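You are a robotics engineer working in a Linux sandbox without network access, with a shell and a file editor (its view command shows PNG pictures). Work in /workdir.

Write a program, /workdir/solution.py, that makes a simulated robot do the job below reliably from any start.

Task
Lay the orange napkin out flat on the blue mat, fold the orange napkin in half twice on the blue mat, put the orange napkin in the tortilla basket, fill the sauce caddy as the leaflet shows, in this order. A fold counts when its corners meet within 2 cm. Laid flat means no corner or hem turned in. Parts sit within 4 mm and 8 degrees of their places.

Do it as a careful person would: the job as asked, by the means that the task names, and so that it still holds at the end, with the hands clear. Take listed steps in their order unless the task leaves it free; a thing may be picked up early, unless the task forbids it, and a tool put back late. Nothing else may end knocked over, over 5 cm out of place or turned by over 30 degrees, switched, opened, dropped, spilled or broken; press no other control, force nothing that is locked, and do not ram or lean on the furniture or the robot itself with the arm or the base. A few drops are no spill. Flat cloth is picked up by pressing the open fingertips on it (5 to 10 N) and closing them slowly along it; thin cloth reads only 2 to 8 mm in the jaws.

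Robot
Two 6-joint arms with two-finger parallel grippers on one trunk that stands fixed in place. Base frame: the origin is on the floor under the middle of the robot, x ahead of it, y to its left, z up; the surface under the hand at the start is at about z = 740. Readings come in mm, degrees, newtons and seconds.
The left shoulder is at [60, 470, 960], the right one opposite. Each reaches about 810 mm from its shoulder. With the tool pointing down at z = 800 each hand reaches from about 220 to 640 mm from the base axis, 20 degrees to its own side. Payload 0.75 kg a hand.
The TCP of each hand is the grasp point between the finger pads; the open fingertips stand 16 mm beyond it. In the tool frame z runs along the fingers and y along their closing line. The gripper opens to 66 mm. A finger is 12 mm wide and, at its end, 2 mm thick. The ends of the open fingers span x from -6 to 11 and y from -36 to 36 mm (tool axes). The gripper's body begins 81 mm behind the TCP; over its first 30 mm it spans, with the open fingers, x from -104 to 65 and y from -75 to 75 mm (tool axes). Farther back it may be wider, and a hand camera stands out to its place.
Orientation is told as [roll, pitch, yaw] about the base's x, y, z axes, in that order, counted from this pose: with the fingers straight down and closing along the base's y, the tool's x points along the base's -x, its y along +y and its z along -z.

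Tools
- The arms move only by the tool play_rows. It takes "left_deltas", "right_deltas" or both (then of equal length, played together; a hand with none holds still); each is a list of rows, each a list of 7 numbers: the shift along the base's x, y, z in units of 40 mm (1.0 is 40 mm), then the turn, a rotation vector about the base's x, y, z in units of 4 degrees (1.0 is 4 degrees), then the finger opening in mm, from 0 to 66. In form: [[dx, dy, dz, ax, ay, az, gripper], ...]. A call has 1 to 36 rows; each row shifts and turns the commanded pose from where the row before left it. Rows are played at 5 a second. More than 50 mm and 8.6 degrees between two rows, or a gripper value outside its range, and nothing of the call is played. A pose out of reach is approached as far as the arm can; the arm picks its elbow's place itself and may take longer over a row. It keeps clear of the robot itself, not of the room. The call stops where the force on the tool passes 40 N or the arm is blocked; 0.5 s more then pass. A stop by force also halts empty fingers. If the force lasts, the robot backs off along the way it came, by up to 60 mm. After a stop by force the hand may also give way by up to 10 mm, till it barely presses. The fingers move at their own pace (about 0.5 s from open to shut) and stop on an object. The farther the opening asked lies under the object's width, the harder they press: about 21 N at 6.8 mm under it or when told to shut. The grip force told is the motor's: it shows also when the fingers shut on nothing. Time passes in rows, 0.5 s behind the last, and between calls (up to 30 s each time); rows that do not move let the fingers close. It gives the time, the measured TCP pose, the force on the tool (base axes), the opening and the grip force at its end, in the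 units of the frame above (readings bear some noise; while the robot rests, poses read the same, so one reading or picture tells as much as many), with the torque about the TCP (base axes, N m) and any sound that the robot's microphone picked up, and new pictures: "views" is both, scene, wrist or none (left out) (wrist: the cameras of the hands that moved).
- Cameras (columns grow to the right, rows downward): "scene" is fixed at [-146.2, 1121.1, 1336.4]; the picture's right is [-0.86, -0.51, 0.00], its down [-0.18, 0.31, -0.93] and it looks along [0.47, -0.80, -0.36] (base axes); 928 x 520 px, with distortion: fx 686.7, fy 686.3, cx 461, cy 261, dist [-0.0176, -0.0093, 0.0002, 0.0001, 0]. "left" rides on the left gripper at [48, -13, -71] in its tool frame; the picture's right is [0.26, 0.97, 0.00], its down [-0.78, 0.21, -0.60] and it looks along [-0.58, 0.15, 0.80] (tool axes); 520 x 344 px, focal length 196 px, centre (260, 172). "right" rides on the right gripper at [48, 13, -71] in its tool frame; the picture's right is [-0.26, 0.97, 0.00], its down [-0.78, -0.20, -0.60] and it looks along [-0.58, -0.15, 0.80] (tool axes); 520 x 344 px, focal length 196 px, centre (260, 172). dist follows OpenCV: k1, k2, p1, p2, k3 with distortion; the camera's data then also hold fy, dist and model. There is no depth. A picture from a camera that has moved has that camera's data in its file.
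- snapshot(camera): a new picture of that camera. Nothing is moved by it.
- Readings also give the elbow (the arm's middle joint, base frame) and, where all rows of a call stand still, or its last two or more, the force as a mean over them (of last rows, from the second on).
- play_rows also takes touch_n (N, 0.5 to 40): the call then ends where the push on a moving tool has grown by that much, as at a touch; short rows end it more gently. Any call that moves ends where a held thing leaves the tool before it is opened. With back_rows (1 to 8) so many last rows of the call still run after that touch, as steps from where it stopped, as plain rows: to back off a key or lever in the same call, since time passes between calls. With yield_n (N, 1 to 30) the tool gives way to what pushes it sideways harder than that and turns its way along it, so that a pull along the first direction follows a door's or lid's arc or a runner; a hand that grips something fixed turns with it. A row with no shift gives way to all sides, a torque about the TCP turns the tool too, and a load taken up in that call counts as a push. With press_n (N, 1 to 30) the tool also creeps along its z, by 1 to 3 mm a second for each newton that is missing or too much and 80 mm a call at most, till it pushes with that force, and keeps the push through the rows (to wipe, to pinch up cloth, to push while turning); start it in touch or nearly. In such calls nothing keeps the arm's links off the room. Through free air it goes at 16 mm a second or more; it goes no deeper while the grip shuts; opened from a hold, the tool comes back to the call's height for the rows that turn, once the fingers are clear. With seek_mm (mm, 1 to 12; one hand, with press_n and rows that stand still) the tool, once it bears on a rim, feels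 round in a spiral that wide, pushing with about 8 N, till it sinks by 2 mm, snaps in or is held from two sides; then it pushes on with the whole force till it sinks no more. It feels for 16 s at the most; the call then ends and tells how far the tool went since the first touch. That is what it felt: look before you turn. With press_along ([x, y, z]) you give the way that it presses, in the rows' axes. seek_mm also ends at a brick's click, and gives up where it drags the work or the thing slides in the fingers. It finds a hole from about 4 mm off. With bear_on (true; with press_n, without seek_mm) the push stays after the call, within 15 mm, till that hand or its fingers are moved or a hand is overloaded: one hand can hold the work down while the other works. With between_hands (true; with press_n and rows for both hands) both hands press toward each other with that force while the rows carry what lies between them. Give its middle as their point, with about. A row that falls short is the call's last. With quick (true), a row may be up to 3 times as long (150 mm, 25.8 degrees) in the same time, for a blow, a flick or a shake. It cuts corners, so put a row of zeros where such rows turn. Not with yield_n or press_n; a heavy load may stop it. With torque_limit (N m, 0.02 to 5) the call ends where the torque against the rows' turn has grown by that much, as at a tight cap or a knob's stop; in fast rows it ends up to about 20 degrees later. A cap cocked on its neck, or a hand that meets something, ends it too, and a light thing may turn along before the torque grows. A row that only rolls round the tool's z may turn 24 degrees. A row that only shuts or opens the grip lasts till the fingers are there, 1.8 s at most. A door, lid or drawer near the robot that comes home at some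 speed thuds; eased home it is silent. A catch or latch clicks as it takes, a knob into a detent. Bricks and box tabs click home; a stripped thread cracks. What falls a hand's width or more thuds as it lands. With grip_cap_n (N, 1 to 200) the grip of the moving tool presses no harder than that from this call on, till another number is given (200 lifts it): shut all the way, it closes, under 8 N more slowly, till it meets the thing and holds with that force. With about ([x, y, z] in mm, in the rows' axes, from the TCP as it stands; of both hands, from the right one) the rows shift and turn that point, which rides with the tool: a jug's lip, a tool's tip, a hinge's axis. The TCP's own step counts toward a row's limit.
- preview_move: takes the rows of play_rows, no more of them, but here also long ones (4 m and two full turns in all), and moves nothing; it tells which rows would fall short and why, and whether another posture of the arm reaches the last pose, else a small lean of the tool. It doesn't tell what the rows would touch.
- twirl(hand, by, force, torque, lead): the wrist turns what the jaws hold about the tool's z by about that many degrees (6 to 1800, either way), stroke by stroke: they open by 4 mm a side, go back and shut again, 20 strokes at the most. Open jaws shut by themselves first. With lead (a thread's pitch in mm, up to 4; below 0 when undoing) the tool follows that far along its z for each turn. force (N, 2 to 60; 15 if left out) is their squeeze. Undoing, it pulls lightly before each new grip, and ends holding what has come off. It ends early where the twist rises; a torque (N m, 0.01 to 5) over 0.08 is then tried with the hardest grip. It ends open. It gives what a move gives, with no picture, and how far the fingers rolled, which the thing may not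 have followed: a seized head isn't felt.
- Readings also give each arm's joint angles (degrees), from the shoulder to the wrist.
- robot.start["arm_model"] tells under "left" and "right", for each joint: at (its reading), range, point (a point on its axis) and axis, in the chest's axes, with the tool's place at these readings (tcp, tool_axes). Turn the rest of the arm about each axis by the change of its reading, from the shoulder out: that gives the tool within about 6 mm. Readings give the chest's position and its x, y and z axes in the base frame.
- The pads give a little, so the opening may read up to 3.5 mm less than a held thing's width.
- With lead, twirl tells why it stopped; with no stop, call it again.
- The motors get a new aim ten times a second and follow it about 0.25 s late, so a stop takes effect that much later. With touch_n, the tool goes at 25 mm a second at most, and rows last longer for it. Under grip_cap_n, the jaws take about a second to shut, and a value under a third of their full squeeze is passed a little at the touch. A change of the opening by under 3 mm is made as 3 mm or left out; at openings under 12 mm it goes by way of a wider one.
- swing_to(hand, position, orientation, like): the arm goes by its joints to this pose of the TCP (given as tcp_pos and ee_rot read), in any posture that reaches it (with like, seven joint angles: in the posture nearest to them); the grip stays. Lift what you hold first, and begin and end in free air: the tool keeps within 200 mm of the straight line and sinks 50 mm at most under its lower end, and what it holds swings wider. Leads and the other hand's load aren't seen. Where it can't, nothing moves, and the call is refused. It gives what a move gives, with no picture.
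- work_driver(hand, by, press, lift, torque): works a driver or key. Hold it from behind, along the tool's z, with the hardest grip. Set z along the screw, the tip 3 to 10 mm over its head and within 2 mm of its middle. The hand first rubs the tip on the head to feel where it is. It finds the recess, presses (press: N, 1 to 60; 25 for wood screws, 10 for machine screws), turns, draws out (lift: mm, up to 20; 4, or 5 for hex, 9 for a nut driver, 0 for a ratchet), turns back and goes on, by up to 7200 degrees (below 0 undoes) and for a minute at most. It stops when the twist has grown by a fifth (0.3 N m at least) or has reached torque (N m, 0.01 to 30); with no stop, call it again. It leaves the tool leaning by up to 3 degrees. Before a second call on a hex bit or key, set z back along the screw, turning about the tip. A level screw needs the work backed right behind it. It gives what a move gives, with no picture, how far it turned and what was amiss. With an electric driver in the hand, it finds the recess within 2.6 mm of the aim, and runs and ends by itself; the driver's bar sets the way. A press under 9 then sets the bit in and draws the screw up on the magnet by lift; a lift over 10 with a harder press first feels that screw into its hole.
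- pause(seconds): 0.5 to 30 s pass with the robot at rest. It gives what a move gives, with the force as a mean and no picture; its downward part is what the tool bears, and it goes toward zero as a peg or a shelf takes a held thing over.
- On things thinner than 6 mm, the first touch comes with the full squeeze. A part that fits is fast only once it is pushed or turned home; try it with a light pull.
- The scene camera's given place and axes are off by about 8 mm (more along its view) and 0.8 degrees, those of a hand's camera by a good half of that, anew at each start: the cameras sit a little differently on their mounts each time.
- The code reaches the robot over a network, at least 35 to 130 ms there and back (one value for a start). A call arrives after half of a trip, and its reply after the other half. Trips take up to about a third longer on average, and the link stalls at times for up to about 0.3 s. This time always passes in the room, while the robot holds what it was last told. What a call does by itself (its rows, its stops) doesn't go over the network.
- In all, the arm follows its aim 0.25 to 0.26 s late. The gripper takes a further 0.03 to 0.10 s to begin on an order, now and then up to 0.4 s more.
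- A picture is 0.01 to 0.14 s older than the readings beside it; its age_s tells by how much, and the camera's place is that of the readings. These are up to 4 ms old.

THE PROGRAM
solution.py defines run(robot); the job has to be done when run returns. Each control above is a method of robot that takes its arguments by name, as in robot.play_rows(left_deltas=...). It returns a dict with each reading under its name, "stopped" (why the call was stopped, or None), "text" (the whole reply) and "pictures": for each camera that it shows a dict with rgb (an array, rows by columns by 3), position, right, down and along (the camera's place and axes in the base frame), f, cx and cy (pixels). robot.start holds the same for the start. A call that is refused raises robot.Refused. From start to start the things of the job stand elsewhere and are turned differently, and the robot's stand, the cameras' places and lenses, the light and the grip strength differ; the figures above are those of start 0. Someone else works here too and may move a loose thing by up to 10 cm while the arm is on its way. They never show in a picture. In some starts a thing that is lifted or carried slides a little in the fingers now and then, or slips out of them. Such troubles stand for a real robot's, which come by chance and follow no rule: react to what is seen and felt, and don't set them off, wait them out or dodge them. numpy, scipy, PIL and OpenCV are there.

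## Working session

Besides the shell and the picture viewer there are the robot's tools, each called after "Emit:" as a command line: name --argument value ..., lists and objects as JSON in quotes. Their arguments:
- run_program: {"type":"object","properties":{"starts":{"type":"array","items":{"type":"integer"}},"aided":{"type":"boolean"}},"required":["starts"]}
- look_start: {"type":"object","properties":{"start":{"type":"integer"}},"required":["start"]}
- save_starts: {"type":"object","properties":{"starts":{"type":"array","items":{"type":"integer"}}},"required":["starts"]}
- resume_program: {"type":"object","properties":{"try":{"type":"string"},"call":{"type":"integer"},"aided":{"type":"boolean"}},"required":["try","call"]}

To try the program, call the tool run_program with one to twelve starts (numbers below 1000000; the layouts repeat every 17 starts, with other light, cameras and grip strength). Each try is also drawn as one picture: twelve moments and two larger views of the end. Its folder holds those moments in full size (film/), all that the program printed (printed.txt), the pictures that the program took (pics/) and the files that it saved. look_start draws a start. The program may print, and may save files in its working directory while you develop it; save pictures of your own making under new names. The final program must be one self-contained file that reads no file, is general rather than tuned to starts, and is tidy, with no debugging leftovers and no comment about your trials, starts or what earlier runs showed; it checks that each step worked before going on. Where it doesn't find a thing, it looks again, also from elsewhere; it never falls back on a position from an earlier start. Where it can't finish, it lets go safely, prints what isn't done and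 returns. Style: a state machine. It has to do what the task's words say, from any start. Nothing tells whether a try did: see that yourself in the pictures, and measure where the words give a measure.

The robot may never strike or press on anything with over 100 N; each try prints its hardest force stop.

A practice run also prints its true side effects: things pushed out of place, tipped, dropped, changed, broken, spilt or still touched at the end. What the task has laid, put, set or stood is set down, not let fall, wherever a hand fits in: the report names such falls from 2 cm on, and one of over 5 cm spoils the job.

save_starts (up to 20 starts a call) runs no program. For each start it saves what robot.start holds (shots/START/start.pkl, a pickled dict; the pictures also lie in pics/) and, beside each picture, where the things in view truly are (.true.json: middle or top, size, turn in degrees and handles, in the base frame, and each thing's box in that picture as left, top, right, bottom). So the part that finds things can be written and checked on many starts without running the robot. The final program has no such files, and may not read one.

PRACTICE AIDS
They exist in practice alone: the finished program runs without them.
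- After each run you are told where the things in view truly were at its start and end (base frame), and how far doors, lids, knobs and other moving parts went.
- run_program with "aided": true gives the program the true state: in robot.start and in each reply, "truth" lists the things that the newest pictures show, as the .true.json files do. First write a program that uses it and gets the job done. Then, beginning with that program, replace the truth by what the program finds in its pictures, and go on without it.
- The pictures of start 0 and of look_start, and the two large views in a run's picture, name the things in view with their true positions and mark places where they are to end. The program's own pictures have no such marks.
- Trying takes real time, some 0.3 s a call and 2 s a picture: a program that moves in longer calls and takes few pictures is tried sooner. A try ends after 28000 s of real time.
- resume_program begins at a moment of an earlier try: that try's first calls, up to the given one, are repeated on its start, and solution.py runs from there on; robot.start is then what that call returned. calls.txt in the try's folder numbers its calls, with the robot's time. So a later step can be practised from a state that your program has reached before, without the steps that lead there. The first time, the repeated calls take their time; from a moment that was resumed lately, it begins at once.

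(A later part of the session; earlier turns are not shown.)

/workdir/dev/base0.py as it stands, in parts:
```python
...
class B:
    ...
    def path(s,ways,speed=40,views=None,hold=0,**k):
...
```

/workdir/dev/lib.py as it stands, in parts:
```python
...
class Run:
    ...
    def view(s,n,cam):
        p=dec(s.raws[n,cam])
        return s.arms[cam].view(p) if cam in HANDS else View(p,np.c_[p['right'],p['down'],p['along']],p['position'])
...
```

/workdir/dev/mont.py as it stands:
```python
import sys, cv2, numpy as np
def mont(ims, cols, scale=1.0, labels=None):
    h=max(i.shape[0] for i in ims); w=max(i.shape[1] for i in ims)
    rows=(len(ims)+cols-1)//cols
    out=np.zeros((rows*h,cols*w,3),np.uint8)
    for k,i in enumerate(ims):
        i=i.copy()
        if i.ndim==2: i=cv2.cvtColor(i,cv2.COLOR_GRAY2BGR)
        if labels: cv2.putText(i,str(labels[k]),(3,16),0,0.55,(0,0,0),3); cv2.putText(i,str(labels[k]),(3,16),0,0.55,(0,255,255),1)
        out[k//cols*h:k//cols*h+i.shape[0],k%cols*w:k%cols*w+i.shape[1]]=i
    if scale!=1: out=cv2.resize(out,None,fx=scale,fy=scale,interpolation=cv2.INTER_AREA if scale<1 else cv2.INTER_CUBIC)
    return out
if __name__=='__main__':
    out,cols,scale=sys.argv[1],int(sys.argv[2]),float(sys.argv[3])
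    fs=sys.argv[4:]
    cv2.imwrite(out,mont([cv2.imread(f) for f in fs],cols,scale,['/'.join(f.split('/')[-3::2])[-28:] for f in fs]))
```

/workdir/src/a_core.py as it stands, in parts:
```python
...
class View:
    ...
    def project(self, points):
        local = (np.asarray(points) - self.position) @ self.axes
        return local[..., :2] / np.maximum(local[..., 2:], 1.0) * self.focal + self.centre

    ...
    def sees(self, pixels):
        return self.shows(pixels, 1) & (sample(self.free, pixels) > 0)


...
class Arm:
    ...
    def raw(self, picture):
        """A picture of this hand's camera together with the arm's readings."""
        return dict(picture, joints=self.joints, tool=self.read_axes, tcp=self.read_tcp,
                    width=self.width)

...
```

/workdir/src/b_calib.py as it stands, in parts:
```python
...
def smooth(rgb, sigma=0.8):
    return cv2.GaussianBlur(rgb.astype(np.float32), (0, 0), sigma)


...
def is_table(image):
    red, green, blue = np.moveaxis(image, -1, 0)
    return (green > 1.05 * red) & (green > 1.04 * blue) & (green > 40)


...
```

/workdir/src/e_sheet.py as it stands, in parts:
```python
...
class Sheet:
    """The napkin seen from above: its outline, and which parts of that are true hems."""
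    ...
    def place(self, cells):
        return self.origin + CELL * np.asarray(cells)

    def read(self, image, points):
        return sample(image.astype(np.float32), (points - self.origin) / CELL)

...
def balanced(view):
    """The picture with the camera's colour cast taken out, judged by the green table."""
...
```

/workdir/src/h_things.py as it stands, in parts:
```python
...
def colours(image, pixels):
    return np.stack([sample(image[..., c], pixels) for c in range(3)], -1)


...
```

```bash
cd /workdir; awk '/^14[0-9] /||/==/||/!!/||/miss/' runs/041_start60/dev.txt | grep -n "" | awk -F: '$1>0' | cut -d: -f2- | grep -A12 -m2 "to=fold_twice" | cut -c1-260; echo ------; cat runs/041_start60/dev.txt | grep -A6 -m1 "to=fold_twice" | cut -c1-400; echo; tail -22 runs/041_start63/dev.txt | cut -c1-220
```

```text
== state to=fold_twice n=143 t=228.2 
   !! gap arms -3 room 48
144 play_ w2 t 230.0  stopped in row 6 (left hand): the arm was blocked (arm near the other arm); the commanded pose is now the measured one ('left', 'row 6: the arm would meet the other arm; short by 19.0 mm and 5.0 degrees') ('right', 'row 6: the arm would m
   miss {'l': [37.4, 75.6, 119.3], 'r': [-63.2, -75.7, 125.4]}
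== state to=check_halved n=144 t=230.0 
   !! gap arms 10 room 140
145 play_ w5 t 234.0   l [ 358  145 1066] [   0   -3 -100] F[-1 -1 -3] w66.0 r [ 349 -134 1066] [-1 -4 95] F[ 1  1 -2] w66.0 C [[320,115,745],[327,-182,743],[332,-178,744],[324,109,750]] 0.51 
   miss {'l': [2.9, -2.3, 16.2], 'r': [-0.5, 5.2, 17.0]}
146 snaps w1 t None {'camera': 'left'}  C [[320,115,745],[327,-182,743],[332,-178,744],[324,109,750]] 0.51 
147 snaps w1 t None {'camera': 'right'}  C [[320,115,745],[327,-182,743],[332,-178,744],[324,109,750]] 0.51 
== look st=check_halved area=49.9 sides=[299.8,147.2,300.9,147.7] blunt=[3.2,3.3,3.4,1.9] hem=[1.0,1.0,1.0,1.0,0.3,0.0,1.0,0.1] C[[320,115,745],[327,-182,743],[332,-178,744],[324,109,750]] P[6,7,287,291,293,297] D297 o0.51
148 play_ w5 t 238.7   l [367  55 775] [ 2 -3 -1] F[ 1 -1  2] w0.0 r [ 370 -116  777] [-1 -3 -1] F[1 0 2] w0.0 C [[320,115,745],[327,-182,743],[332,-178,744],[324,109,750]] 0.51 
149 play_ w1 t 239.4   l [366  55 775] [ 2 -3 -1] F[ 0 -1  1] w0.0 r [ 370 -116  777] [-1 -3 -1] F[2 0 2] w0.0 C [[320,115,745],[327,-182,743],[332,-178,744],[324,109,750]] 0.51 
--
== state to=fold_twice n=218 t=313.1 
   !! gap arms -4 room 53
   miss {'l': [33.4, 73.0, 120.5], 'r': [-59.4, -74.6, 124.4]}
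== state to=check_halved n=219 t=315.0 
   !! gap arms 12 room 140
   miss {'l': [5.7, -0.3, 18.6], 'r': [0.4, 4.6, 18.3]}
== look st=check_halved area=49.7 sides=[298.9,147.4,300.8,148.9] blunt=[4.2,2.9,4.8,1.5] hem=[1.0,1.0,1.0,1.0,0.7,0.1,0.6,0.0] C[[320,115,745],[327,-182,743],[331,-176,745],[328,110,750]] P[7,9,286,291,292,297] D297 o0.51
== strips mm=[9.0,7.0,1.5,8.0] P=C[[320,115,745],[327,-182,743],[331,-176,745],[328,110,750]]P[7,9,286,291,292,297]D297o0.51 
== state to=fold_twice n=226 t=324.4 
   !! gap arms -2 room 51
   miss {'l': [39.1, 75.1, 120.2], 'r': [-54.8, -75.3, 124.5]}
== state to=check_halved n=227 t=326.3 
   !! gap arms 13 room 140
------
== state to=fold_twice n=143 t=228.2 
   !! gap arms -3 room 48
144 play_ w2 t 230.0  stopped in row 6 (left hand): the arm was blocked (arm near the other arm); the commanded pose is now the measured one ('left', 'row 6: the arm would meet the other arm; short by 19.0 mm and 5.0 degrees') ('right', 'row 6: the arm would meet the other arm; short by 21.0 mm and 1.0 degrees') l [360  38 894] [ 2 -8  1] F[ 1 -2  0] w43.4 r [ 386 -100  900] [-1 -4 -2] F[4 5 0] w4
   miss {'l': [37.4, 75.6, 119.3], 'r': [-63.2, -75.7, 125.4]}
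== state to=check_halved n=144 t=230.0 
   !! gap arms 10 room 140
145 play_ w5 t 234.0   l [ 358  145 1066] [   0   -3 -100] F[-1 -1 -3] w66.0 r [ 349 -134 1066] [-1 -4 95] F[ 1  1 -2] w66.0 C [[320,115,745],[327,-182,743],[332,-178,744],[324,109,750]] 0.51 

157 snaps w2 t None {'camera': 'left'}  C [[400,-82,743],[338,88,746],[379,-65,743],[546,-222,757]] 0.35 
158 snaps w1 t None {'camera': 'right'}  C [[400,-82,743],[338,88,746],[379,-65,743],[546,-222,757]] 0.35 
== look st=spread area=0.0 C[[400,-82,743],[338,88,746],[379,-65,743],[546,-222,757]] P[27,158,181,202,229,373] D373 o0.35
159 play_ w4 t 320.2   l [ 479  340 1003] [ -2 -11 -15] F[1 1 1] w65.9 r [ 340 -332 1027] [-1 -2 65] F[4 2 1] w65.8 C [[400,-82,743],[338,88,746],[379,-65,743],[546,-222,757]] 0.35 
160 snaps w1 t None {'camera': 'left'}  C [[400,-82,743],[338,88,746],[379,-65,743],[546,-222,757]] 0.35 
== heap area=0.0 C[[400,-82,743],[338,88,746],[379,-65,743],[546,-222,757]] P[27,158,181,202,229,373] D373 o0.35
161 play_ w3 t 322.5   l [ 307  364 1000] [ -2   2 -22] F[ 3 -2  2] w65.9 r [ 339 -334 1025] [-1 -3 65] F[3 2 1] w65.8 C [[400,-82,743],[338,88,746],[379,-65,743],[546,-222,757]] 0.35 
162 snaps w1 t None {'camera': 'left'}  C [[400,-82,743],[338,88,746],[379,-65,743],[546,-222,757]] 0.35 
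== heap area=0.0 C[[400,-82,743],[338,88,746],[379,-65,743],[546,-222,757]] P[27,158,181,202,229,373] D373 o0.35
163 play_ w2 t 324.6   l [ 362  451 1002] [ -2 -10  -1] F[0 0 1] w65.9 r [ 339 -333 1025] [-1 -3 65] F[-1 -2 -2] w65.8 C [[400,-82,743],[338,88,746],[379,-65,743],[546,-222,757]] 0.35 
164 snaps w1 t None {'camera': 'left'}  C [[400,-82,743],[338,88,746],[379,-65,743],[546,-222,757]] 0.35 
== heap area=0.0 C[[400,-82,743],[338,88,746],[379,-65,743],[546,-222,757]] P[27,158,181,202,229,373] D373 o0.35
165 play_ w3 t 327.7   l [546 180 996] [ -2 -10 -30] F[-8  4 -3] w65.9 r [ 339 -333 1026] [-1 -3 65] F[-2 -1 -1] w65.8 C [[400,-82,743],[338,88,746],[379,-65,743],[546,-222,757]] 0.35 
166 snaps w1 t None {'camera': 'left'}  C [[400,-82,743],[338,88,746],[379,-65,743],[546,-222,757]] 0.35 
== heap area=0.0 C[[400,-82,743],[338,88,746],[379,-65,743],[546,-222,757]] P[27,158,181,202,229,373] D373 o0.35
167 play_ w4 t 330.8   l [ 212  253 1001] [ -2  -7 -53] F[ 4 -3  1] w65.9 r [ 339 -332 1026] [-1 -3 66] F[-1 -2  0] w65.8 C [[400,-82,743],[338,88,746],[379,-65,743],[546,-222,757]] 0.35 
168 snaps w1 t None {'camera': 'left'}  C [[400,-82,743],[338,88,746],[379,-65,743],[546,-222,757]] 0.35 
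== heap area=0.0 C[[400,-82,743],[338,88,746],[379,-65,743],[546,-222,757]] P[27,158,181,202,229,373] D373 o0.35
169 play_ w3 t 333.5   l [ 333  327 1026] [ -3  -4 -64] F[-4  1 -2] w65.9 r [ 315 -396 1000] [ -2 -10  18] F[3 1 2] w65.8 C [[400,-82,743],[338,88,746],[379,-65,743],[546,-222,757]] 0.35 
170 snaps w2 t None {'camera': 'right'}  C [[400,-82,743],[338,88,746],[379,-65,743],[546,-222,757]] 0.35 
== heap area=0.0 C[[400,-82,743],[338,88,746],[379,-65,743],[546,-222,757]] P[27,158,181,202,229,373] D373 o0.35
171 play_ w2 t 335.6   l [ 334  326 1027] [ -4  -4 -64] F[-3  1 -1] w65.9 r [ 339 -332 1026] [-1 -3 65] F[-3 -2 -2] w65.8 C [[400,-82,743],[338,88,746],[379,-65,743],[546,-222,757]] 0.35 
```

```bash
cd /workdir; cat dev/lib.py | head -80; cat dev/t61.py; cat dev/tops.py dev/hp.py
```

```text
import glob, pickle, json, sys, os
for _f in sorted(glob.glob('/workdir/src/[a-y]_*.py')): exec(compile(open(_f).read(),_f,'exec'))
sys.path.insert(0,'/workdir/dev')
from mont import mont
np.set_printoptions(precision=1,suppress=True,linewidth=200)
def start_of(s): return pickle.load(open(f'/workdir/shots/{s}/start.pkl','rb'))
def truth(s):
    T={}
    for c in ['scene','left','right']:
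        for t in json.load(open(f'/workdir/shots/{s%17}/pics/000_{c}.true.json'))['things']:
            T[t['name']+('T' if 'top' in t else '')]=t
    return T
def read_log(d):
    f=open(glob.glob(f'/workdir/runs/{d}')[0]+'/log.pkl','rb'); L=[]
    while True:
        try: L.append(pickle.load(f))
        except Exception: return L
def dec(p): return dict(p,rgb=np.ascontiguousarray(cv2.imdecode(np.frombuffer(p['rgb'],np.uint8),1)[...,::-1]))
class Run:
    "replays a log: views[(call,cam)], marks"
    def __init__(s,d):
        s.dir=glob.glob(f'/workdir/runs/{d}')[0]; s.L=read_log(d); s.num=int(s.dir.split('start')[1].split('_')[0]); s.marks=[(n,k) for n,name,k,r in s.L if name=='mark']
        cal=[k for n,k in s.marks if '_arms' in k]
        st=s.L[0][3]
        if 'arm_model' not in st: st=start_of(s.num%17)
        s.arms={h:Arm(h,st) for h in HANDS}
        if cal:
            for h in HANDS: s.arms[h].errors=cal[-1]['_arms'][h]
            s.mat=cal[-1]['mat']
        s.raws={}; s.corners={}; s.replies={}; s.poses={}; c=None
        for n,name,k,r in s.L:
            if name=='mark': continue
            s.replies[n]=r
            if 'left_tcp_pos' in r:
                for a in s.arms.values(): a.note(r)
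            s.poses[n]={h:a.pose() for h,a in s.arms.items()}
            for t in r.get('truth') or []:
                if 'napkin' in t['name']: c=np.array(t['own_corners'])
            s.corners[n]=c
            for cam,p in r['pictures'].items(): s.raws[n,cam]=s.arms[cam].raw(p) if cam in HANDS else p
    def view(s,n,cam):
        p=dec(s.raws[n,cam])
        return s.arms[cam].view(p) if cam in HANDS else View(p,np.c_[p['right'],p['down'],p['along']],p['position'])
    def bgr(s,n,cam): return np.ascontiguousarray(dec(s.raws[n,cam])['rgb'][...,::-1])
    def at(s,name): return [n for n,k in s.marks if k['name']==name]
def topview(v,x0=200,x1=720,y0=-320,y1=280,res=1.5,z=744):
    X,Y=np.meshgrid(np.arange(x1,x0,-res),np.arange(y1,y0,-res),indexing='ij')
    px=v.project(np.stack([X,Y,np.full_like(X,z)],-1)).astype(np.float32)
    im=cv2.remap(np.ascontiguousarray(v.rgb[...,::-1]),px[...,0],px[...,1],cv2.INTER_LINEAR)
    return im,(lambda p:(int(round((y1-p[1])/res)),int(round((x1-p[0])/res))))
def draw_sheet(sh,views,corners=None,res=1.4,half=250,extra=None):
    c=sh.origin+ (sh.mask.shape[0]-1)*CELL/2
    acc=0;W=0
    X,Y=np.meshgrid(c[0]+np.arange(half,-half,-res),c[1]+np.arange(half,-half,-res),indexing="ij"); G=np.stack([X,Y,X*0+743.5],-1)
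    for v in views:
        px=v.project(G); w=v.sees(px)*(norm(v.project(G+[1,0,0])-px)*norm(v.project(G+[0,1,0])-px))**4; px=px.astype(np.float32)
        acc=acc+w[...,None]*cv2.remap(np.ascontiguousarray(v.rgb[...,::-1]),px[...,0],px[...,1],cv2.INTER_LINEAR); W=W+w
    im=(acc/(W[...,None]+1e-15)).astype(np.uint8); f=lambda p:(int(round((c[1]+half-p[1])/res)),int(round((c[0]+half-p[0])/res)))
    if sh.area:
        for p,h in zip(sh.outline,sh.hem): cv2.circle(im,f(p),1 if h else 0,(0,255,0) if h else (0,0,0),-1)
        for i in sh.tips: cv2.circle(im,f(sh.outline[i]),2,(255,255,0),-1)
    if corners is not None:
        for p in corners: cv2.circle(im,f(p),4,(0,0,255),1)
    for p in (extra if extra is not None else []): cv2.drawMarker(im,f(p),(255,0,255),cv2.MARKER_CROSS,12,2)
    return im
exec(open('/workdir/dev/lib.py').read())
for d in sorted(glob.glob('/workdir/runs/027_*')+glob.glob('/workdir/runs/037_*')) if len(sys.argv)<2 else sorted(glob.glob(f'/workdir/runs/{sys.argv[1]}_*')):
    r=Run(os.path.basename(d)); calls={n:(k,x) for n,name,k,x in r.L if name!='mark'}; out=[]
    for n,k in r.marks:
        if k['name']=='look': c0=r.corners[n]
        if k['name']=='pinch' and k['k']=='E' and k['n']==0 and k['F']>6 and k['_st']=='spread':
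            i=norm(c0[:,:2]-k['_point']).argmin(); iw=k['_inward']; side={'l':'left','r':'right'}[k['s']]
            if norm(c0[i,:2]-k['_point'])>32 or c0[i,2]>746: continue
            m=max(j for j in range(n) if j in calls and len(calls[j][0].get('left_deltas',[]))==15 and 'press_n' in calls[j][0])
            R0,t0=r.poses[m-1][side]; R1,t1=r.poses[m][side]; rl=lambda R:np.degrees(np.arcsin((R[:,1]*np.sign(R[:2,1]@iw))[2]))
            print(d[14:17],r.num,k['s'],'ok ' if k['_ok'] else 'BAD','op',k['op'],'roll',k['roll'],'rl %.0f>%.0f'%(rl(R0),rl(R1)),'in %.0f>%.0f'%((t0[:2]-c0[i,:2])@iw,(t1[:2]-c0[i,:2])@iw),'side %.0f'%abs((t1[:2]-c0[i,:2])@across(iw)),'z %.0f>%.0f'%(t0[2],t1[2]),'tilt %.0f'%np.degrees(np.arcsin(-R1[2,0])),t1[:2].round(),'iw%.0f'%bearing(iw))
"top views at look marks: tops.py PREFIX 48#97 48#108 ... [half=170] [res=1.1] [cols=4]"
exec(open('/workdir/dev/lib.py').read())
o=dict(half=170,res=1.15,cols=4); o.update({a.split('=')[0]:float(a.split('=')[1]) for a in sys.argv[2:] if '=' in a}); R={}; I=[]
for a in sys.argv[2:]:
    if '=' in a: continue
    s,ns=a.split('#'); r=R.setdefault(s,None) or Run(f'{sys.argv[1]}_start{s}'); R[s]=r
    for n in ns.split(','):
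        n=min(m for m in r.at('look')+r.at('inbasket') if m>=int(n)); V=[r.view(*x) for x in r.raws if n-1<=x[0]<=n and x[1] in HANDS]; c=r.corners[n]
        sh=Sheet(V,r.mat,c.mean(0)); sh=Sheet(V,r.mat,sh.middle if sh.area else c.mean(0),half=260); im=draw_sheet(sh,V,None,res=o['res'],half=o['half']); m=sh.origin+260
        for i,p in enumerate(c):
            q=(int((m[1]+o['half']-p[1])/o['res']),int((m[0]+o['half']-p[0])/o['res'])); cv2.circle(im,q,3,[(0,0,255),(255,0,0),(0,255,255),(255,0,255)][i],-1); cv2.putText(im,'%d'%(p[2]-742),(q[0]+4,q[1]+(-5,12)[i%2]),0,0.33,(255,255,255),1)
        cv2.putText(im,f'{s}#{n}',(2,12),0,0.45,(255,255,255),1); I.append(im)
k=int(o['cols']); I+=[I[0]*0]*(-len(I)%k); cv2.imwrite('/workdir/tmp/a.png',np.vstack([np.hstack(I[i:i+k]) for i in range(0,len(I),k)]))
"hand pictures: hp.py PREFIX 54#191l 54#196l ... [crop=x0,y0,x1,y1] [z=scale] [cols=3]"
exec(open('/workdir/dev/lib.py').read())
o=dict(crop=(130,60,430,300),z=1.3,cols=3); o.update({a.split('=')[0]:eval(a.split('=')[1]) for a in sys.argv[2:] if '=' in a}); R={}; I=[]
for a in sys.argv[2:]:
    if '=' in a: continue
    s,ns=a.split('#'); r=R.get(s) or Run(f'{sys.argv[1]}_start{s}'); R[s]=r
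    for n in ns.split(','):
        cam={'l':'left','r':'right','s':'scene'}[n[-1]]; im=r.bgr(int(n[:-1]),cam)
        if cam=='right': im=im[:,::-1]
        x0,y0,x1,y1=o['crop']; im=im[y0:y1,x0:x1]
        if cam=='right': im=im[:,::-1]
        im=cv2.resize(im,None,fx=o['z'],fy=o['z'],interpolation=cv2.INTER_CUBIC); cv2.putText(im,f'{s}#{n}',(2,12),0,0.45,(0,0,0),3); cv2.putText(im,f'{s}#{n}',(2,12),0,0.45,(255,255,255),1); I.append(im)
k=o['cols']; I+=[I[0]*0]*(-len(I)%k); cv2.imwrite('/workdir/tmp/a.png',np.vstack([np.hstack(I[i:i+k]) for i in range(0,len(I),k)]))
```

```bash
cd /workdir; python3 dev/hp.py 041 63#157l,158r "crop=(0,0,520,344)" z=1 cols=2 && cat > tmp/q.py <<'E'
exec(open('/workdir/dev/lib.py').read())
r=Run('041_start63'); V=[r.view(157,'left'),r.view(158,'right')]
print(r.mat)
for vs in (V,V[:1],V[1:]):
    sh=Sheet(vs,r.mat,r.mat); print(sh.area/900)
for n,k in r.marks:
    if k['name'] in('stock','basket','look','one','two') : print(n,{a:(np.round(b) if isinstance(b,np.ndarray) else b) for a,b in k.items() if a not in('hem','sides','blunt')})
E
python3 tmp/q.py | cut -c1-250
```

```text
[441.2 -73.1  -0.2]
0.0
0.0
37.48444444444444
28 {'caddy': array([ 560., -380.,  268.]), 'places': {'red': [355.0, -351.0], 'gre': [418.0, -378.0], 'sal': [293.0, -294.0], 'pep': [418.0, -524.0], 'chi': [318.0, -465.0]}, 'leaflet': array([ 666., -378.]), 'merits': '[[20], [31], [], [32, 40, 31, 
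38 {'caddy': array([ 559., -381.,  268.]), 'places': {'red': [354.0, -351.0], 'gre': [418.0, -378.0], 'sal': [294.0, -294.0], 'pep': [418.0, -525.0], 'chi': [320.0, -464.0]}, 'leaflet': array([ 666., -378.]), 'merits': '[[18], [32], [], [32, 32, 33, 
48 {'caddy': array([ 560., -380.,  268.]), 'places': {'red': [355.0, -351.0], 'gre': [419.0, -378.0], 'sal': [293.0, -295.0], 'pep': [419.0, -524.0], 'chi': [320.0, -463.0]}, 'leaflet': array([ 666., -378.]), 'merits': '[[24], [30], [7], [33, 30, 38,
50 {'at': array([374., 326.,   0.]), 'name': 'basket'}
53 {'st': 'spread', 'area': np.float64(0.0), 'name': 'look'}
55 {'side': 'left', 'xy': array([588., 299.]), 'name': 'one'}
68 {'st': 'spread', 'area': np.float64(21.573333333333334), 'name': 'look'}
68 {'a': array([566.,  46.]), 'b': array([387., -59.]), 'psi': np.float64(59.42479239355177), 'edge': False, 'way': 1, 'name': 'two'}
82 {'st': 'spread', 'area': np.float64(26.026666666666667), 'name': 'look'}
82 {'a': array([476.,  15.]), 'b': array([593., -89.]), 'psi': np.float64(-58.31051870049751), 'edge': False, 'way': 1, 'name': 'two'}
98 {'st': 'spread', 'area': np.float64(47.026666666666664), 'name': 'look'}
98 {'a': array([570.,  59.]), 'b': array([ 575., -159.]), 'psi': np.float64(-1.321183918172295), 'edge': False, 'way': 1, 'name': 'two'}
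113 {'st': 'spread', 'area': np.float64(25.275555555555556), 'name': 'look'}
113 {'a': array([524.,  46.]), 'b': array([ 495., -158.]), 'psi': np.float64(4.22719272680024), 'edge': False, 'way': 1, 'name': 'two'}
127 {'st': 'spread', 'area': np.float64(45.13777777777778), 'name': 'look'}
127 {'a': array([421., -89.]), 'b': array([ 526., -201.]), 'psi': np.float64(-44.30312617043208), 'edge': True, 'way': 1, 'name': 'two'}
147 {'st': 'spread', 'area': np.float64(20.497777777777777), 'name': 'look'}
147 {'side': 'right', 'xy': array([ 547., -144.]), 'name': 'one'}
158 {'st': 'spread', 'area': np.float64(0.0), 'name': 'look'}
```

View /workdir/tmp/a.png

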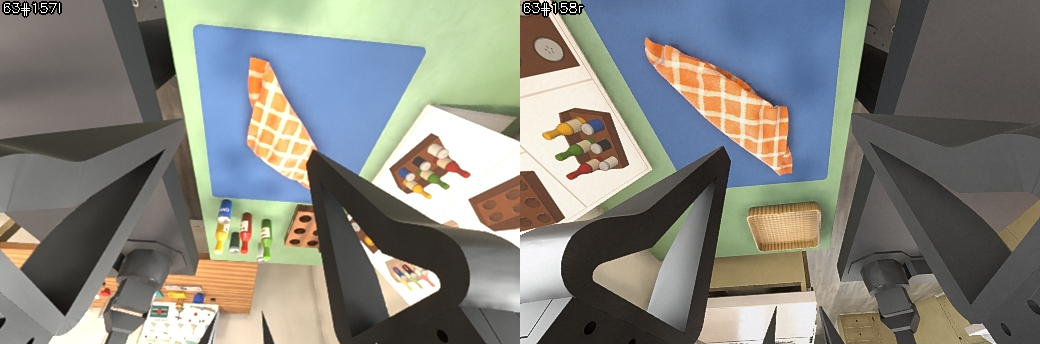

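```bash
cd /workdir; grep -n "def is_table" -A8 src/b_calib.py; grep -n "def is_mat" -A5 src/b_calib.py; cat > tmp/q.py <<'E'
exec(open('/workdir/dev/lib.py').read())
for d in sorted(glob.glob('/workdir/runs/041_*')+glob.glob('/workdir/runs/037_*')+glob.glob('/workdir/runs/027_*')):
    r=Run(os.path.basename(d)); n=[n for n,k in r.marks if k['name']=='look' and k['area']>15][-1]; out=[]
    sh=Sheet([r.view(n-1,'left'),r.view(n,'right')],r.mat,r.mat); P=sh.place(np.argwhere(cv2.erode(sh.mask,np.ones((5,5))))[:,::-1]); P=np.c_[P,np.full(len(P),744)]
    for v in r.view(n-1,'left'),r.view(n,'right'):
        px=v.project(P); px=px[v.sees(px)]; raw=colours(v.rgb.astype(np.float32),px); b=colours(balanced(v),px)+3
        t=is_table(smooth(v.rgb))&(v.free>0)&(v.rgb.max(2)<250)
        q=b[:,1]/b[:,0]; o=q<np.percentile(q,50)
        out.append('raw%s tab%s q%s'%(np.median(raw[o],0).astype(int),np.median(v.rgb[t],0).astype(int),(100*np.percentile(q,[10,50,92])).astype(int)))
    print(r.num,*out)
E
python3 tmp/q.py
```

```text
14:def is_table(image):
15-    red, green, blue = np.moveaxis(image, -1, 0)
16-    return (green > 1.05 * red) & (green > 1.04 * blue) & (green > 40)
17-
18-
19-def mat_border(rgb):
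20-    """Sub-pixel points on the border between the mat and the table."""
21-    image = smooth(rgb)
22-    mat, table = is_mat(image), is_table(image)
9:def is_mat(image):
10-    red, green, blue = np.moveaxis(image, -1, 0)
11-    return (blue - green > 0.13 * blue) & (blue - red > 0.3 * blue) & (blue > 35)
12-
13-
14-def is_table(image):
34 raw[215 118  54] tab[146 177 141] q[53 62 86] raw[223 127  61] tab[133 163 129] q[55 63 83]
35 raw[214 116  52] tab[125 144 108] q[56 64 83] raw[246 131  56] tab[145 161 118] q[56 66 88]
36 raw[234 142  76] tab[160 193 152] q[56 72 93] raw[239 148  84] tab[156 184 144] q[59 75 93]
40 raw[250 150  73] tab[159 180 139] q[62 74 97] raw[246 132  57] tab[141 154 108] q[58 69 88]
41 raw[200 110  53] tab[127 153 115] q[54 64 81] raw[199 109  53] tab[125 146 106] q[54 65 80]
44 raw[244 148  72] tab[141 174 142] q[58 67 89] raw[232 134  64] tab[129 157 121] q[56 65 83]
45 raw[206 118  70] tab[115 133 100] q[57 69 82] raw[208 108  43] tab[121 143 106] q[52 58 80]
46 raw[202 121  71] tab[128 155 120] q[57 69 83] raw[205 112  50] tab[126 152 119] q[54 61 82]
47 raw[193 103  44] tab[120 139 112] q[53 63 83] raw[207 118  60] tab[110 138 108] q[54 62 79]
48 raw[174 105  64] tab[118 141 109] q[57 71 84] raw[194 108  48] tab[138 170 134] q[53 62 81]
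49 raw[219 142  85] tab[148 181 150] q[59 75 93] raw[223 129  66] tab[138 159 127] q[57 70 91]
50 raw[196 113  63] tab[127 156 134] q[54 68 83] raw[190 104  54] tab[113 135 110] q[53 65 82]
51 raw[249 164  91] tab[152 182 144] q[63 74 97] raw[252 160  77] tab[153 179 137] q[ 62  73 100]
52 raw[186 111  65] tab[108 139 118] q[55 67 81] raw[218 121  57] tab[126 156 130] q[53 61 80]
53 raw[251 188 110] tab[174 215 175] q[69 82 98] raw[221 142  75] tab[137 165 128] q[62 71 92]
54 raw[223 121  57] tab[141 164 130] q[55 63 83] raw[205 110  50] tab[126 149 117] q[54 61 81]
55 raw[231 137  77] tab[134 162 129] q[57 70 85] raw[182 103  45] tab[107 133 104] q[54 64 82]
56 raw[228 121  52] tab[131 145 107] q[56 66 85] raw[249 156  72] tab[165 191 143] q[ 59  73 100]
57 raw[246 149  72] tab[159 194 159] q[57 69 94] raw[244 144  72] tab[148 181 147] q[56 65 89]
58 raw[217 125  58] tab[129 160 125] q[55 63 80] raw[224 132  65] tab[132 165 130] q[55 64 81]
59 raw[220 127  62] tab[134 156 119] q[58 68 86] raw[216 115  51] tab[128 141 107] q[57 65 87]
60 raw[249 153  77] tab[152 181 144] q[60 72 95] raw[235 136  63] tab[133 161 127] q[56 64 85]
61 raw[223 131  69] tab[125 151 123] q[56 68 83] raw[240 137  65] tab[132 159 127] q[56 65 86]
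62 raw[248 147  75] tab[142 162 122] q[60 70 94] raw[212 124  56] tab[119 147 115] q[56 63 86]
63 raw[247 168  88] tab[197 222 173] q[61 80 92] raw[235 139  72] tab[149 170 130] q[60 67 91]
64 raw[199 108  49] tab[116 137 100] q[54 64 80] raw[194 104  43] tab[111 133  94] q[53 62 80]
65 raw[214 124  61] tab[116 140 107] q[56 66 84] raw[214 117  53] tab[108 131  99] q[54 62 81]
66 raw[213 123  64] tab[124 151 119] q[56 66 83] raw[194 104  44] tab[110 134 104] q[53 61 79]
67 raw[227 149  84] tab[135 171 142] q[61 71 88] raw[248 152  75] tab[148 182 144] q[58 68 91]
68 raw[217 131  68] tab[130 163 133] q[56 67 83] raw[234 139  66] tab[131 168 142] q[55 62 84]
```

```bash
cd /workdir; cat dev/ev.py; for p in 037 041; do for d in runs/${p}_start*; do grep -E "== (state to=fold_twice|strips|aim|landed|pinch|mid2|lost|quarter|look st=check_folded|state to=check_halved|state to=put_away|state to=spread)" $d/dev.txt | awk -v d=$d '/to=fold_twice/{on=1; print d, last; print} /strips/{last=$3} on&&/pinch|mid2|lost/{print "   ",$2,$3,$4,$5,$6,$7,$8,$9,$10} on&&/check_folded/{print "   ",$4,$5,$(NF-2),$(NF-1); on=0} /to=check_halved|to=spread/{on=0}' | grep -v "^== state" | cut -c1-150; done; done | awk '/^runs/{h=$0;next} {if(h){print h;h=""} print}' | sed 's/np.float64//g; s/k=N//; s/op=4. roll=0 F=7.0//' | head -120
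```

```text
"compact event list of runs: ev.py PREFIX starts [fold|spread]"
import sys,re
mode=[a for a in sys.argv[2:] if not a.isdigit()]
for s in filter(str.isdigit,sys.argv[2:]):
    out=[]
    for l in open(f'/workdir/runs/{sys.argv[1]}_start{s}/dev.txt'):
        if not l.startswith('=='): continue
        w=l.split(); k=dict(x.split('=',1) for x in w[2:] if '=' in x); n=w[1]
        if n=='state': st=k['to']; call=k['n']; t=k['t']
        if n=='state' and st in('fold_once','fold_twice','put_away'): out.append(f"\n  {st}#{call}" if mode!=['spread'] else st[-4:])
        if mode==['fold'] and st=='spread' or mode==['spread'] and st!='spread': continue
        P=re.search(r'P\[(.*?)\]',l); P=P.group(1).split(',') if P else ['?']*6
        if n in('look','inbasket'):
            out.append(f"[{int(call)+3}:{float(k['area']):.0f}"+({'check_halved':f' h{P[0]},{P[1]}','check_folded':f' q{P[5]}','check_basket':f' b{P[5]}'}.get(st,''))+(' bl%.0f'%max(eval(k['blunt'])) if st=='spread' and float(k['area'])>88 else '')+']')
        if n=='pinch': out.append(k['s']+k['k']+('+' if eval(k['w'].replace('np.float64',''))[2]>0.4 else '-'))
        if n=='two': out.append('hem%.0f/%.0f'%(float(k['hem']),float(k['psi'])))
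        if n=='taut': out.append('T%.0f'%float(k['span']))
        if n in('slip','lost','untaken','blocked','one'): out.append(n.upper())
        if n=='mid2': out.append('bare%s,w%s'%(k.get('bare'),k['w']))
        if n=='strips': out.append('strips'+str([round(x) for x in eval(k['mm'])]).replace(' ',''))
        if n=='quarter': out.append('Q'+k['strips']+k['miss'])
        if n=='landed': out.append('L'+k['s']+'%.0f,%.0f'%tuple(eval(k['miss'])))
        if n=='nudged': out.append('N'+''.join(k.values()).replace('.0',''))
    print('---',s,' '.join(out).replace('lE+ rE+','EE').replace('lN+ rN+','NN'))
runs/037_start52 
    pinch s=l  n=0 op=44 roll=0 F=8.0 w=(6.2,0.0,0.0) rl=0.4
    pinch s=r  n=0 op=44 roll=0 F=8.0 w=(6.4,6.2,1.6) rl=0.4
    pinch s=l  n=1 op=50 roll=0 F=8.0 w=(3.4,3.3,3.2) rl=-0.8
    mid2 bare=100.0 w=3.2      
    area=24.7 sides=[150.2,149.4,144.6,150.7] C[[297,-104,749],[290,-114,748],[294,-112,751],[297,-80,743]] P[4,9,12,24,32,35]
runs/037_start54 
    pinch s=l  n=0 op=44 roll=0 F=8.0 w=(0.0,0.0,0.0) rl=0.1
    pinch s=r  n=0 op=44 roll=0 F=8.0 w=(8.4,8.4,8.1) rl=1.0
    pinch s=l  n=1 op=50 roll=0 F=8.0 w=(0.0,0.0,0.0) rl=0.0
    pinch s=l  n=2 op=56 roll=0 F=8.0 w=(0.0,0.0,0.0) rl=0.0
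runs/037_start54 
    pinch s=l  n=0 op=44 roll=0 F=8.0 w=(0.0,0.0,0.0) rl=0.0
    pinch s=r  n=0 op=44 roll=0 F=8.0 w=(5.2,2.1,2.1) rl=-1.0
    pinch s=l  n=1 op=50 roll=0 F=8.0 w=(0.0,0.0,0.0) rl=-0.1
    pinch s=l  n=2 op=56 roll=0 F=8.0 w=(0.0,0.0,0.0) rl=0.1
runs/037_start55 
    pinch s=l  n=0 op=44 roll=0 F=8.0 w=(7.2,6.8,2.4) rl=0.8
    pinch s=r  n=0 op=44 roll=0 F=8.0 w=(4.0,3.6,1.6) rl=-0.1
    mid2 bare=100.0 w=2.4      
    area=22.8 sides=[133.0,159.4,130.6,148.6] C[[334,-104,742],[328,-114,766],[301,-115,749],[293,-95,751]] P[12,22,27,35,40,42]
runs/041_start59 mm=[12.0,3.0,7.0,9.0]
    pinch s=l  n=0  w=(1.7,1.7,1.7) rl=-0.6
    pinch s=r  n=0  w=(3.9,3.6,1.9) rl=-0.8
    mid2 bare=100.0 w=1.7      
    area=26.7 sides=[150.9,164.1,145.0,159.6] P[9,21,31,39,48,70] D70
runs/041_start62 mm=[11.0,12.0,1.5,10.5]
    pinch s=l  n=0  w=(0.0,0.0,0.0) rl=-0.6
    pinch s=r  n=0  w=(1.7,1.7,1.7) rl=0.2
    pinch s=l  n=1  w=(6.5,6.5,2.2) rl=-0.4
    mid2 bare=91.7 w=2.2      
    area=25.3 sides=[152.5,153.2,149.3,150.7] P[5,5,10,37,39,43] D43
runs/041_start66 mm=[9.5,-0.5,11.5,10.0]
    pinch s=l  n=0  w=(2.2,2.2,2.2) rl=0.5
    pinch s=r  n=0  w=(8.7,8.7,1.6) rl=0.9
    mid2 bare=100.0 w=2.2      
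    area=25.6 sides=[151.3,154.1,147.4,153.1] P[5,6,9,17,17,19] D19
runs/041_start68 mm=[13.0,14.0,-2.0,10.0]
    pinch s=l  n=0  w=(0.0,0.0,0.0) rl=-0.2
    pinch s=r  n=0  w=(2.0,2.0,2.0) rl=-0.9
    pinch s=l  n=1  w=(1.7,1.7,1.7) rl=0.2
    mid2 bare=100.0 w=1.7      
    area=27.2 sides=[153.6,168.5,147.9,157.8] P[20,29,32,33,41,56] D56
```

```bash
cd /workdir; for s in 59 62 66 68; do echo $s; grep -A40 "to=fold_twice" runs/041_start$s/dev.txt | grep -E "snaps|landed|aim|pinch" | awk '{print $1,$2,$3,$4,$5,$6,$7}' | sed 's/w[0-9]* t None {.camera.: //; s/ snaps//' | tr '\n' ';' | cut -c1-900; echo; done
```

```text
59
149 'left'};== aim s=1 off=3.5 deep=3.0 z=746.0 ;150 'right'};== aim s=-179 off=-0.5 deep=-0.0 z=746.0 ;153 'left'};== aim s=1 off=1.0 deep=-2.5 z=744.7 ;== landed s=l miss=[-1.3,-2.7]   ;154 'right'};== aim s=-179 off=-2.0 deep=-0.0 z=744.6 ;== landed s=r miss=[-0.2,1.8]   ;158 'left'};== aim s=1 off=-0.5 deep=1.0 z=744.4 ;== landed s=l miss=[3.4,1.3]   ;162 'left'};== aim s=1 off=0.5 deep=-0.5 z=744.8 ;== landed s=l miss=[-3.9,-0.5]   ;168 'left'};169 'right'};== pinch s=l k=N n=0 op=43 roll=0;== pinch s=r k=N n=0 op=43 roll=0;172 'left'};

62
289 'left'};290 'right'};293 'left'};294 'right'};296 'left'};== aim s=2 off=-1.5 deep=3.5 z=746.0 ;297 'right'};== aim s=-178 off=2.0 deep=-0.0 z=746.0 ;300 'left'};== aim s=2 off=-1.5 deep=-0.0 z=746.7 ;== landed s=l miss=[-2.8,-4.4]   ;301 'right'};== aim s=-178 off=-1.0 deep=-0.0 z=744.3 ;== landed s=r miss=[-0.2,-4.0]   ;305 'left'};== aim s=2 off=0.5 deep=0.5 z=746.0 ;== landed s=l miss=[-0.6,2.5]   ;309 'left'};== aim s=2 off=0.0 deep=-1.0 z=746.9 ;== landed s=l miss=[-2.3,0.9]   ;315 'left'};316 'right'};== pinch s=l k=N n=0 op=43 roll=0;== pinch s=r k=N n=0 op=43 roll=0;

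66
202 'left'};== aim s=-0 off=1.5 deep=3.0 z=746.0 ;203 'right'};== aim s=180 off=-2.5 deep=-0.0 z=746.0 ;206 'left'};== aim s=-0 off=0.5 deep=-1.0 z=742.8 ;== landed s=l miss=[0.6,-0.8]   ;207 'right'};== aim s=180 off=0.0 deep=0.0 z=745.3 ;== landed s=r miss=[5.2,-2.0]   ;211 'right'};== aim s=180 off=-1.0 deep=-0.0 z=745.2 ;== landed s=r miss=[-5.1,-1.1]   ;215 'right'};== aim s=180 off=0.0 deep=0.0 z=745.3 ;== landed s=r miss=[-0.3,2.1]   ;219 'left'};220 'right'};== pinch s=l k=N n=0 op=43 roll=0;== pinch s=r k=N n=0 op=43 roll=0;223 'left'};

68
119 'left'};== aim s=-2 off=11.0 deep=-0.0 z=746.0 ;120 'right'};== aim s=178 off=-4.0 deep=0.0 z=746.0 ;123 'left'};== aim s=-2 off=0.5 deep=2.5 z=743.0 ;== landed s=l miss=[-1.0,3.7]   ;124 'right'};== aim s=178 off=-1.0 deep=0.0 z=743.8 ;== landed s=r miss=[2.0,-0.9]   ;128 'left'};== aim s=-2 off=0.5 deep=-1.0 z=744.3 ;== landed s=l miss=[1.7,-2.1]   ;132 'left'};== aim s=-2 off=-0.5 deep=0.5 z=743.2 ;== landed s=l miss=[-1.3,1.8]   ;134 'left'};135 'right'};== pinch s=l k=N n=0 op=43 roll=0;== pinch s=r k=N n=0 op=43 roll=0;140 'left'};== aim s=-2 off=-8.5 deep=8.0 z=743.2 ;== landed s=l miss=[-9.5,9.8]   ;
```

```bash
cd /workdir; grep -A70 "to=fold_twice" runs/041_start68/dev.txt | grep -E "snaps" | awk '{print $1,$7}' | head -14 | tr '\n' ' '; python3 dev/hp.py 041 59#162l,168l,172l 66#206l,219l,223l 68#132l,134l 62#309l,315l "crop=(170,110,370,270)" z=1.7 cols=3
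```

```text
119 'left'} 120 'right'} 123 'left'} 124 'right'} 128 'left'} 132 'left'} 134 'left'} 135 'right'} 140 'left'} 144 'left'} 146 'left'} 149 'left'} 153 'left'} 154 'right'} 
```

View /workdir/tmp/a.png

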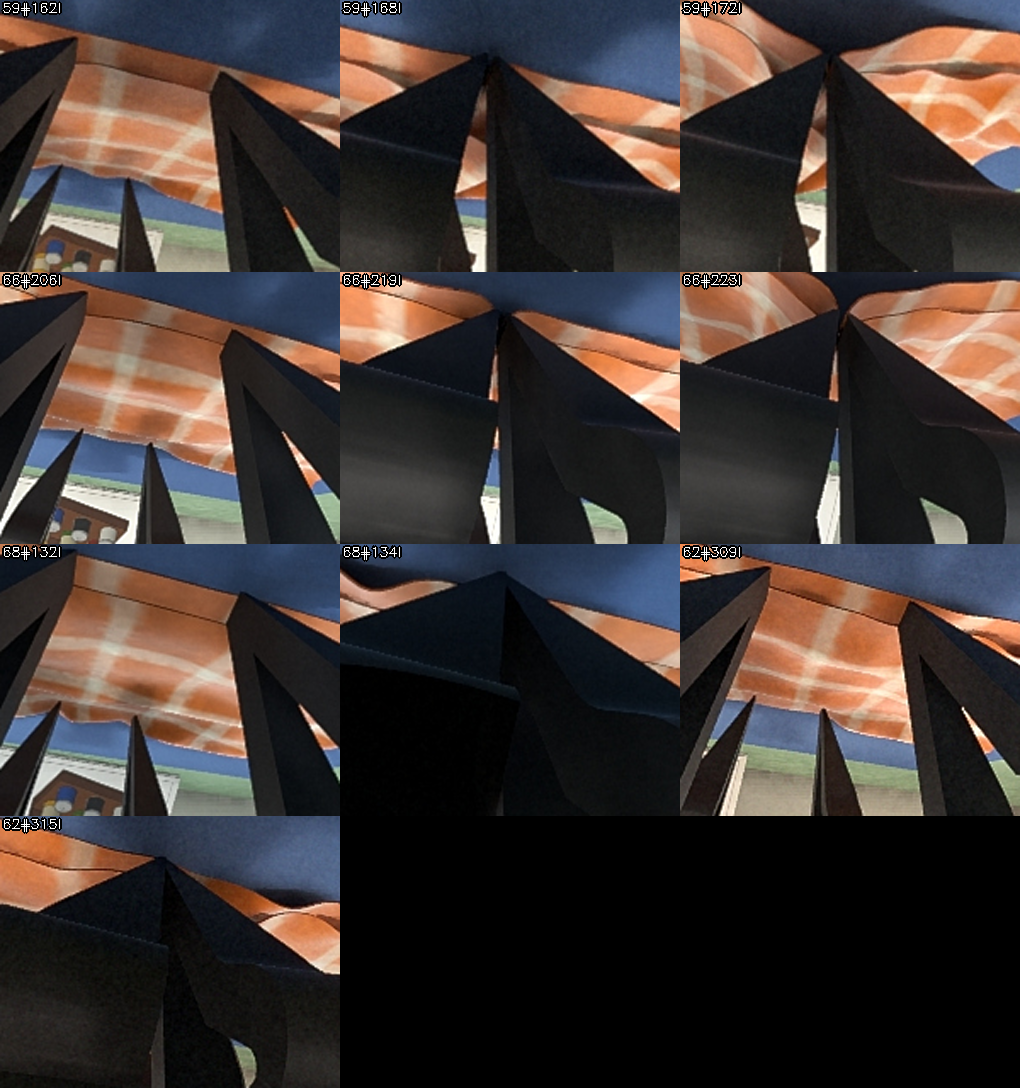

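```bash
cd /workdir; python3 dev/ev.py 041 57 58 59 60 61 62 63 64 65 66 67 68 spread | cut -c1-1100
```

```text
--- 57 [33:0] ONE lN+ [46:25] hem0/51 NN T223 [62:47] hem206/-64 EE T237 [77:78] hem260/88 lE+ rE- rS- rE- UNTAKEN [96:77] hem252/88 lE+ rE- rS+ T269 [116:95 bl14] hem258/-3 EE T243 [131:88 bl13] hem280/-5 EE T254 [146:86] hem250/1 lE- rE+ lS+ T269 [165:90 bl13] hem272/-2 EE T270 [180:97 bl10] hem244/-3 EE T270 [195:96 bl9] hem290/-5 lE+ rE- rS- rE- UNTAKEN [211:96 bl9] once
--- 58 [33:0] ONE lN+ [47:29] hem144/38 NN T263 [63:46] hem260/-43 lE- rE+ lS- lE- UNTAKEN [80:45] hem254/-40 EE T271 [96:85] hem274/83 lE- rE+ lS+ T265 [115:93 bl5] once [253:48] ONE rN+ [266:31] hem130/-45 EE T264 [282:67] hem282/-54 lE+ rE- rS+ SLIP [303:43] hem130/4 NN T162 [317:60] hem222/-7 lE- rE+ lS+ T202
--- 59 [33:0] ONE lN+ [48:31] hem124/58 NN T262 [64:38] hem222/59 lE+ rE- rS- rE- UNTAKEN [82:45] hem290/-40 EE T269 [98:97 bl9] hem296/-0 EE T270 [113:98 bl6] once wice away [223:0] ONE lN+ [238:17] hem0/48 NN T132 [254:19] hem32/-52 NN T224 [270:38] hem268/-3 lE- rE+ lS+ T248 [292:94 bl18] hem286/-3 lE+ rE- rS- rE- UNTAKEN
--- 60 [33:6] ONE lN+ [46:33] hem108/37 NN T231 [62:81] hem298/7 lE+ rE- rS- rE- UNTAKEN [80:81] hem290/5 lE- rE- lS+ rS- rE+ T271 [103:98 bl6] once wice wice wice wice wice wice wice
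--- 61 [33:7] ONE lN+ [46:26] hem98/60 NN T242 [61:36] hem102/34 NN T192 [77:25] hem138/-75 EE T140 [91:66] hem290/-84 lE- rE- lS+ rS- rE- UNTAKEN [112:64] hem276/-84 lE+ rE- rS- rE- UNTAKEN [132:66] hem266/-87 lE+ rE- rS- rE- UNTAKEN [151:66] hem218/-4 lE- rE- lS- rS- lE- rE- UNTAKEN [167:66] hem270/-90 EE SLIP [181:35] hem26/41 NN T261 [197:37] hem50/55 NN T258 [211:86] hem290/-2 lE- rE+ lS- lE- UNTAKEN [229:85] hem264/-91 EE T257 [242:77] hem258/-1 lE- rE+ lS+ T249 [261:88] ONE lN+
--- 62 [33:0] ONE lN+ [48:26] hem0/2 NN T261 [64:50] hem176/81 EE T184 [79:62] hem280/-94 EE T266 [92:95 bl10] hem282/2 lE- rE- lS- rS+ lE- UNTAKEN [110:95 bl10] hem276/-88 EE SLIP [125:44] hem82/-1 NN T154 [141:61] hem222/-13 EE T269 [154:76] hem288/11 UNTAKEN [161:77] hem248/109 EE T263 [176:95 bl11] hem278/89 EE T255 [191:86] hem296/-9 EE T270 [206:94 bl10] hem276/2 lE- rE- lS+ rS- rE- UNTAKEN [226:93 bl10] once wice wice
--- 63 [53:0] ONE lN+ [68:22] hem46/59 NN T206 [82:26] hem0/-58 NN T232 [98:47] hem78/-1 NN T218 [113:25] hem0/4 NN T254 [127:45] hem132/-44 lE- rE+ lS+ T154 [146:20] ONE rN+ [158:0]
--- 64 [33:0] ONE lN+ [47:34] hem110/-2 NN T260 [63:74] hem256/10 EE T270 [76:97 bl23] hem276/-2 EE T269 [89:98 bl18] hem292/-2 EE T270 [104:99 bl16] hem296/-1 lE- rE+ lS+ T268 [123:100 bl6] once [238:51] ONE rN+ [249:41] hem84/-42 NN T245 [265:48] ONE rN+ [278:34] hem136/-44 NN T242 [293:45] hem216/-0 EE T232 [309:45] ONE lN+ [320:39] hem150/-3 EE T185
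--- 65 [33:0] ONE lN+ [48:35] hem76/42 NN T260 [64:45] hem224/53 lE+ rE- rS- rE- UNTAKEN [82:43] hem238/52 lE+ rE- rS- rE- UNTAKEN [100:40] hem48/2 NN T262 [116:48] ONE rN+ [128:27] hem92/-29 NN T219 [142:28] hem82/-37 NN T257 [158:42] hem152/51 NN T256 [174:55] hem284/20 lE- rE- lS+ rS+ T271 [195:96 bl17] hem298/-0 lE+ rE- rS+ T270 [214:97 bl22] hem290/-3 lE+ rE- rS+ T270 [233:97 bl13] hem282/-0 EE T264 [248:95 bl21] hem294/-0 EE T268 [263:96 bl21] hem282/-2 EE T268 [278:96 bl20] hem290/2 EE T269
--- 66 [33:0] ONE lN+ [48:28] hem140/-64 NN T121 [63:46] hem146/-28 NN T160 [78:52] hem258/74 lE+ rE- rS+ T268 [101:93 bl13] hem292/6 lE- rE- lS- rS+ lE- UNTAKEN [121:88 bl13] hem292/-85 lE+ rE- rS+ T265 [140:98 bl8] hem288/5 EE T271 [155:98 bl7] once wice away
--- 67 [53:0] ONE lN+ [68:40] hem252/44 EE T272 [84:35] hem186/-64 lE- rE+ lS- lE+ T247 [109:86] hem294/-9 EE T271 [124:98 bl4] once [260:51] ONE rN+ [271:32] hem128/-63 NN T260 [287:30] hem100/9 NN T262 [303:38] hem254/-50 lE- rE+ lS+ T256 [323:84] hem220/-5 lE+ rE- rS+ T259
--- 68 [33:0] ONE lN+ [48:23] hem86/51 NN T175 [64:60] hem250/-39 lE- rE+ lS+ T269 [83:96 bl6] once wice away
```

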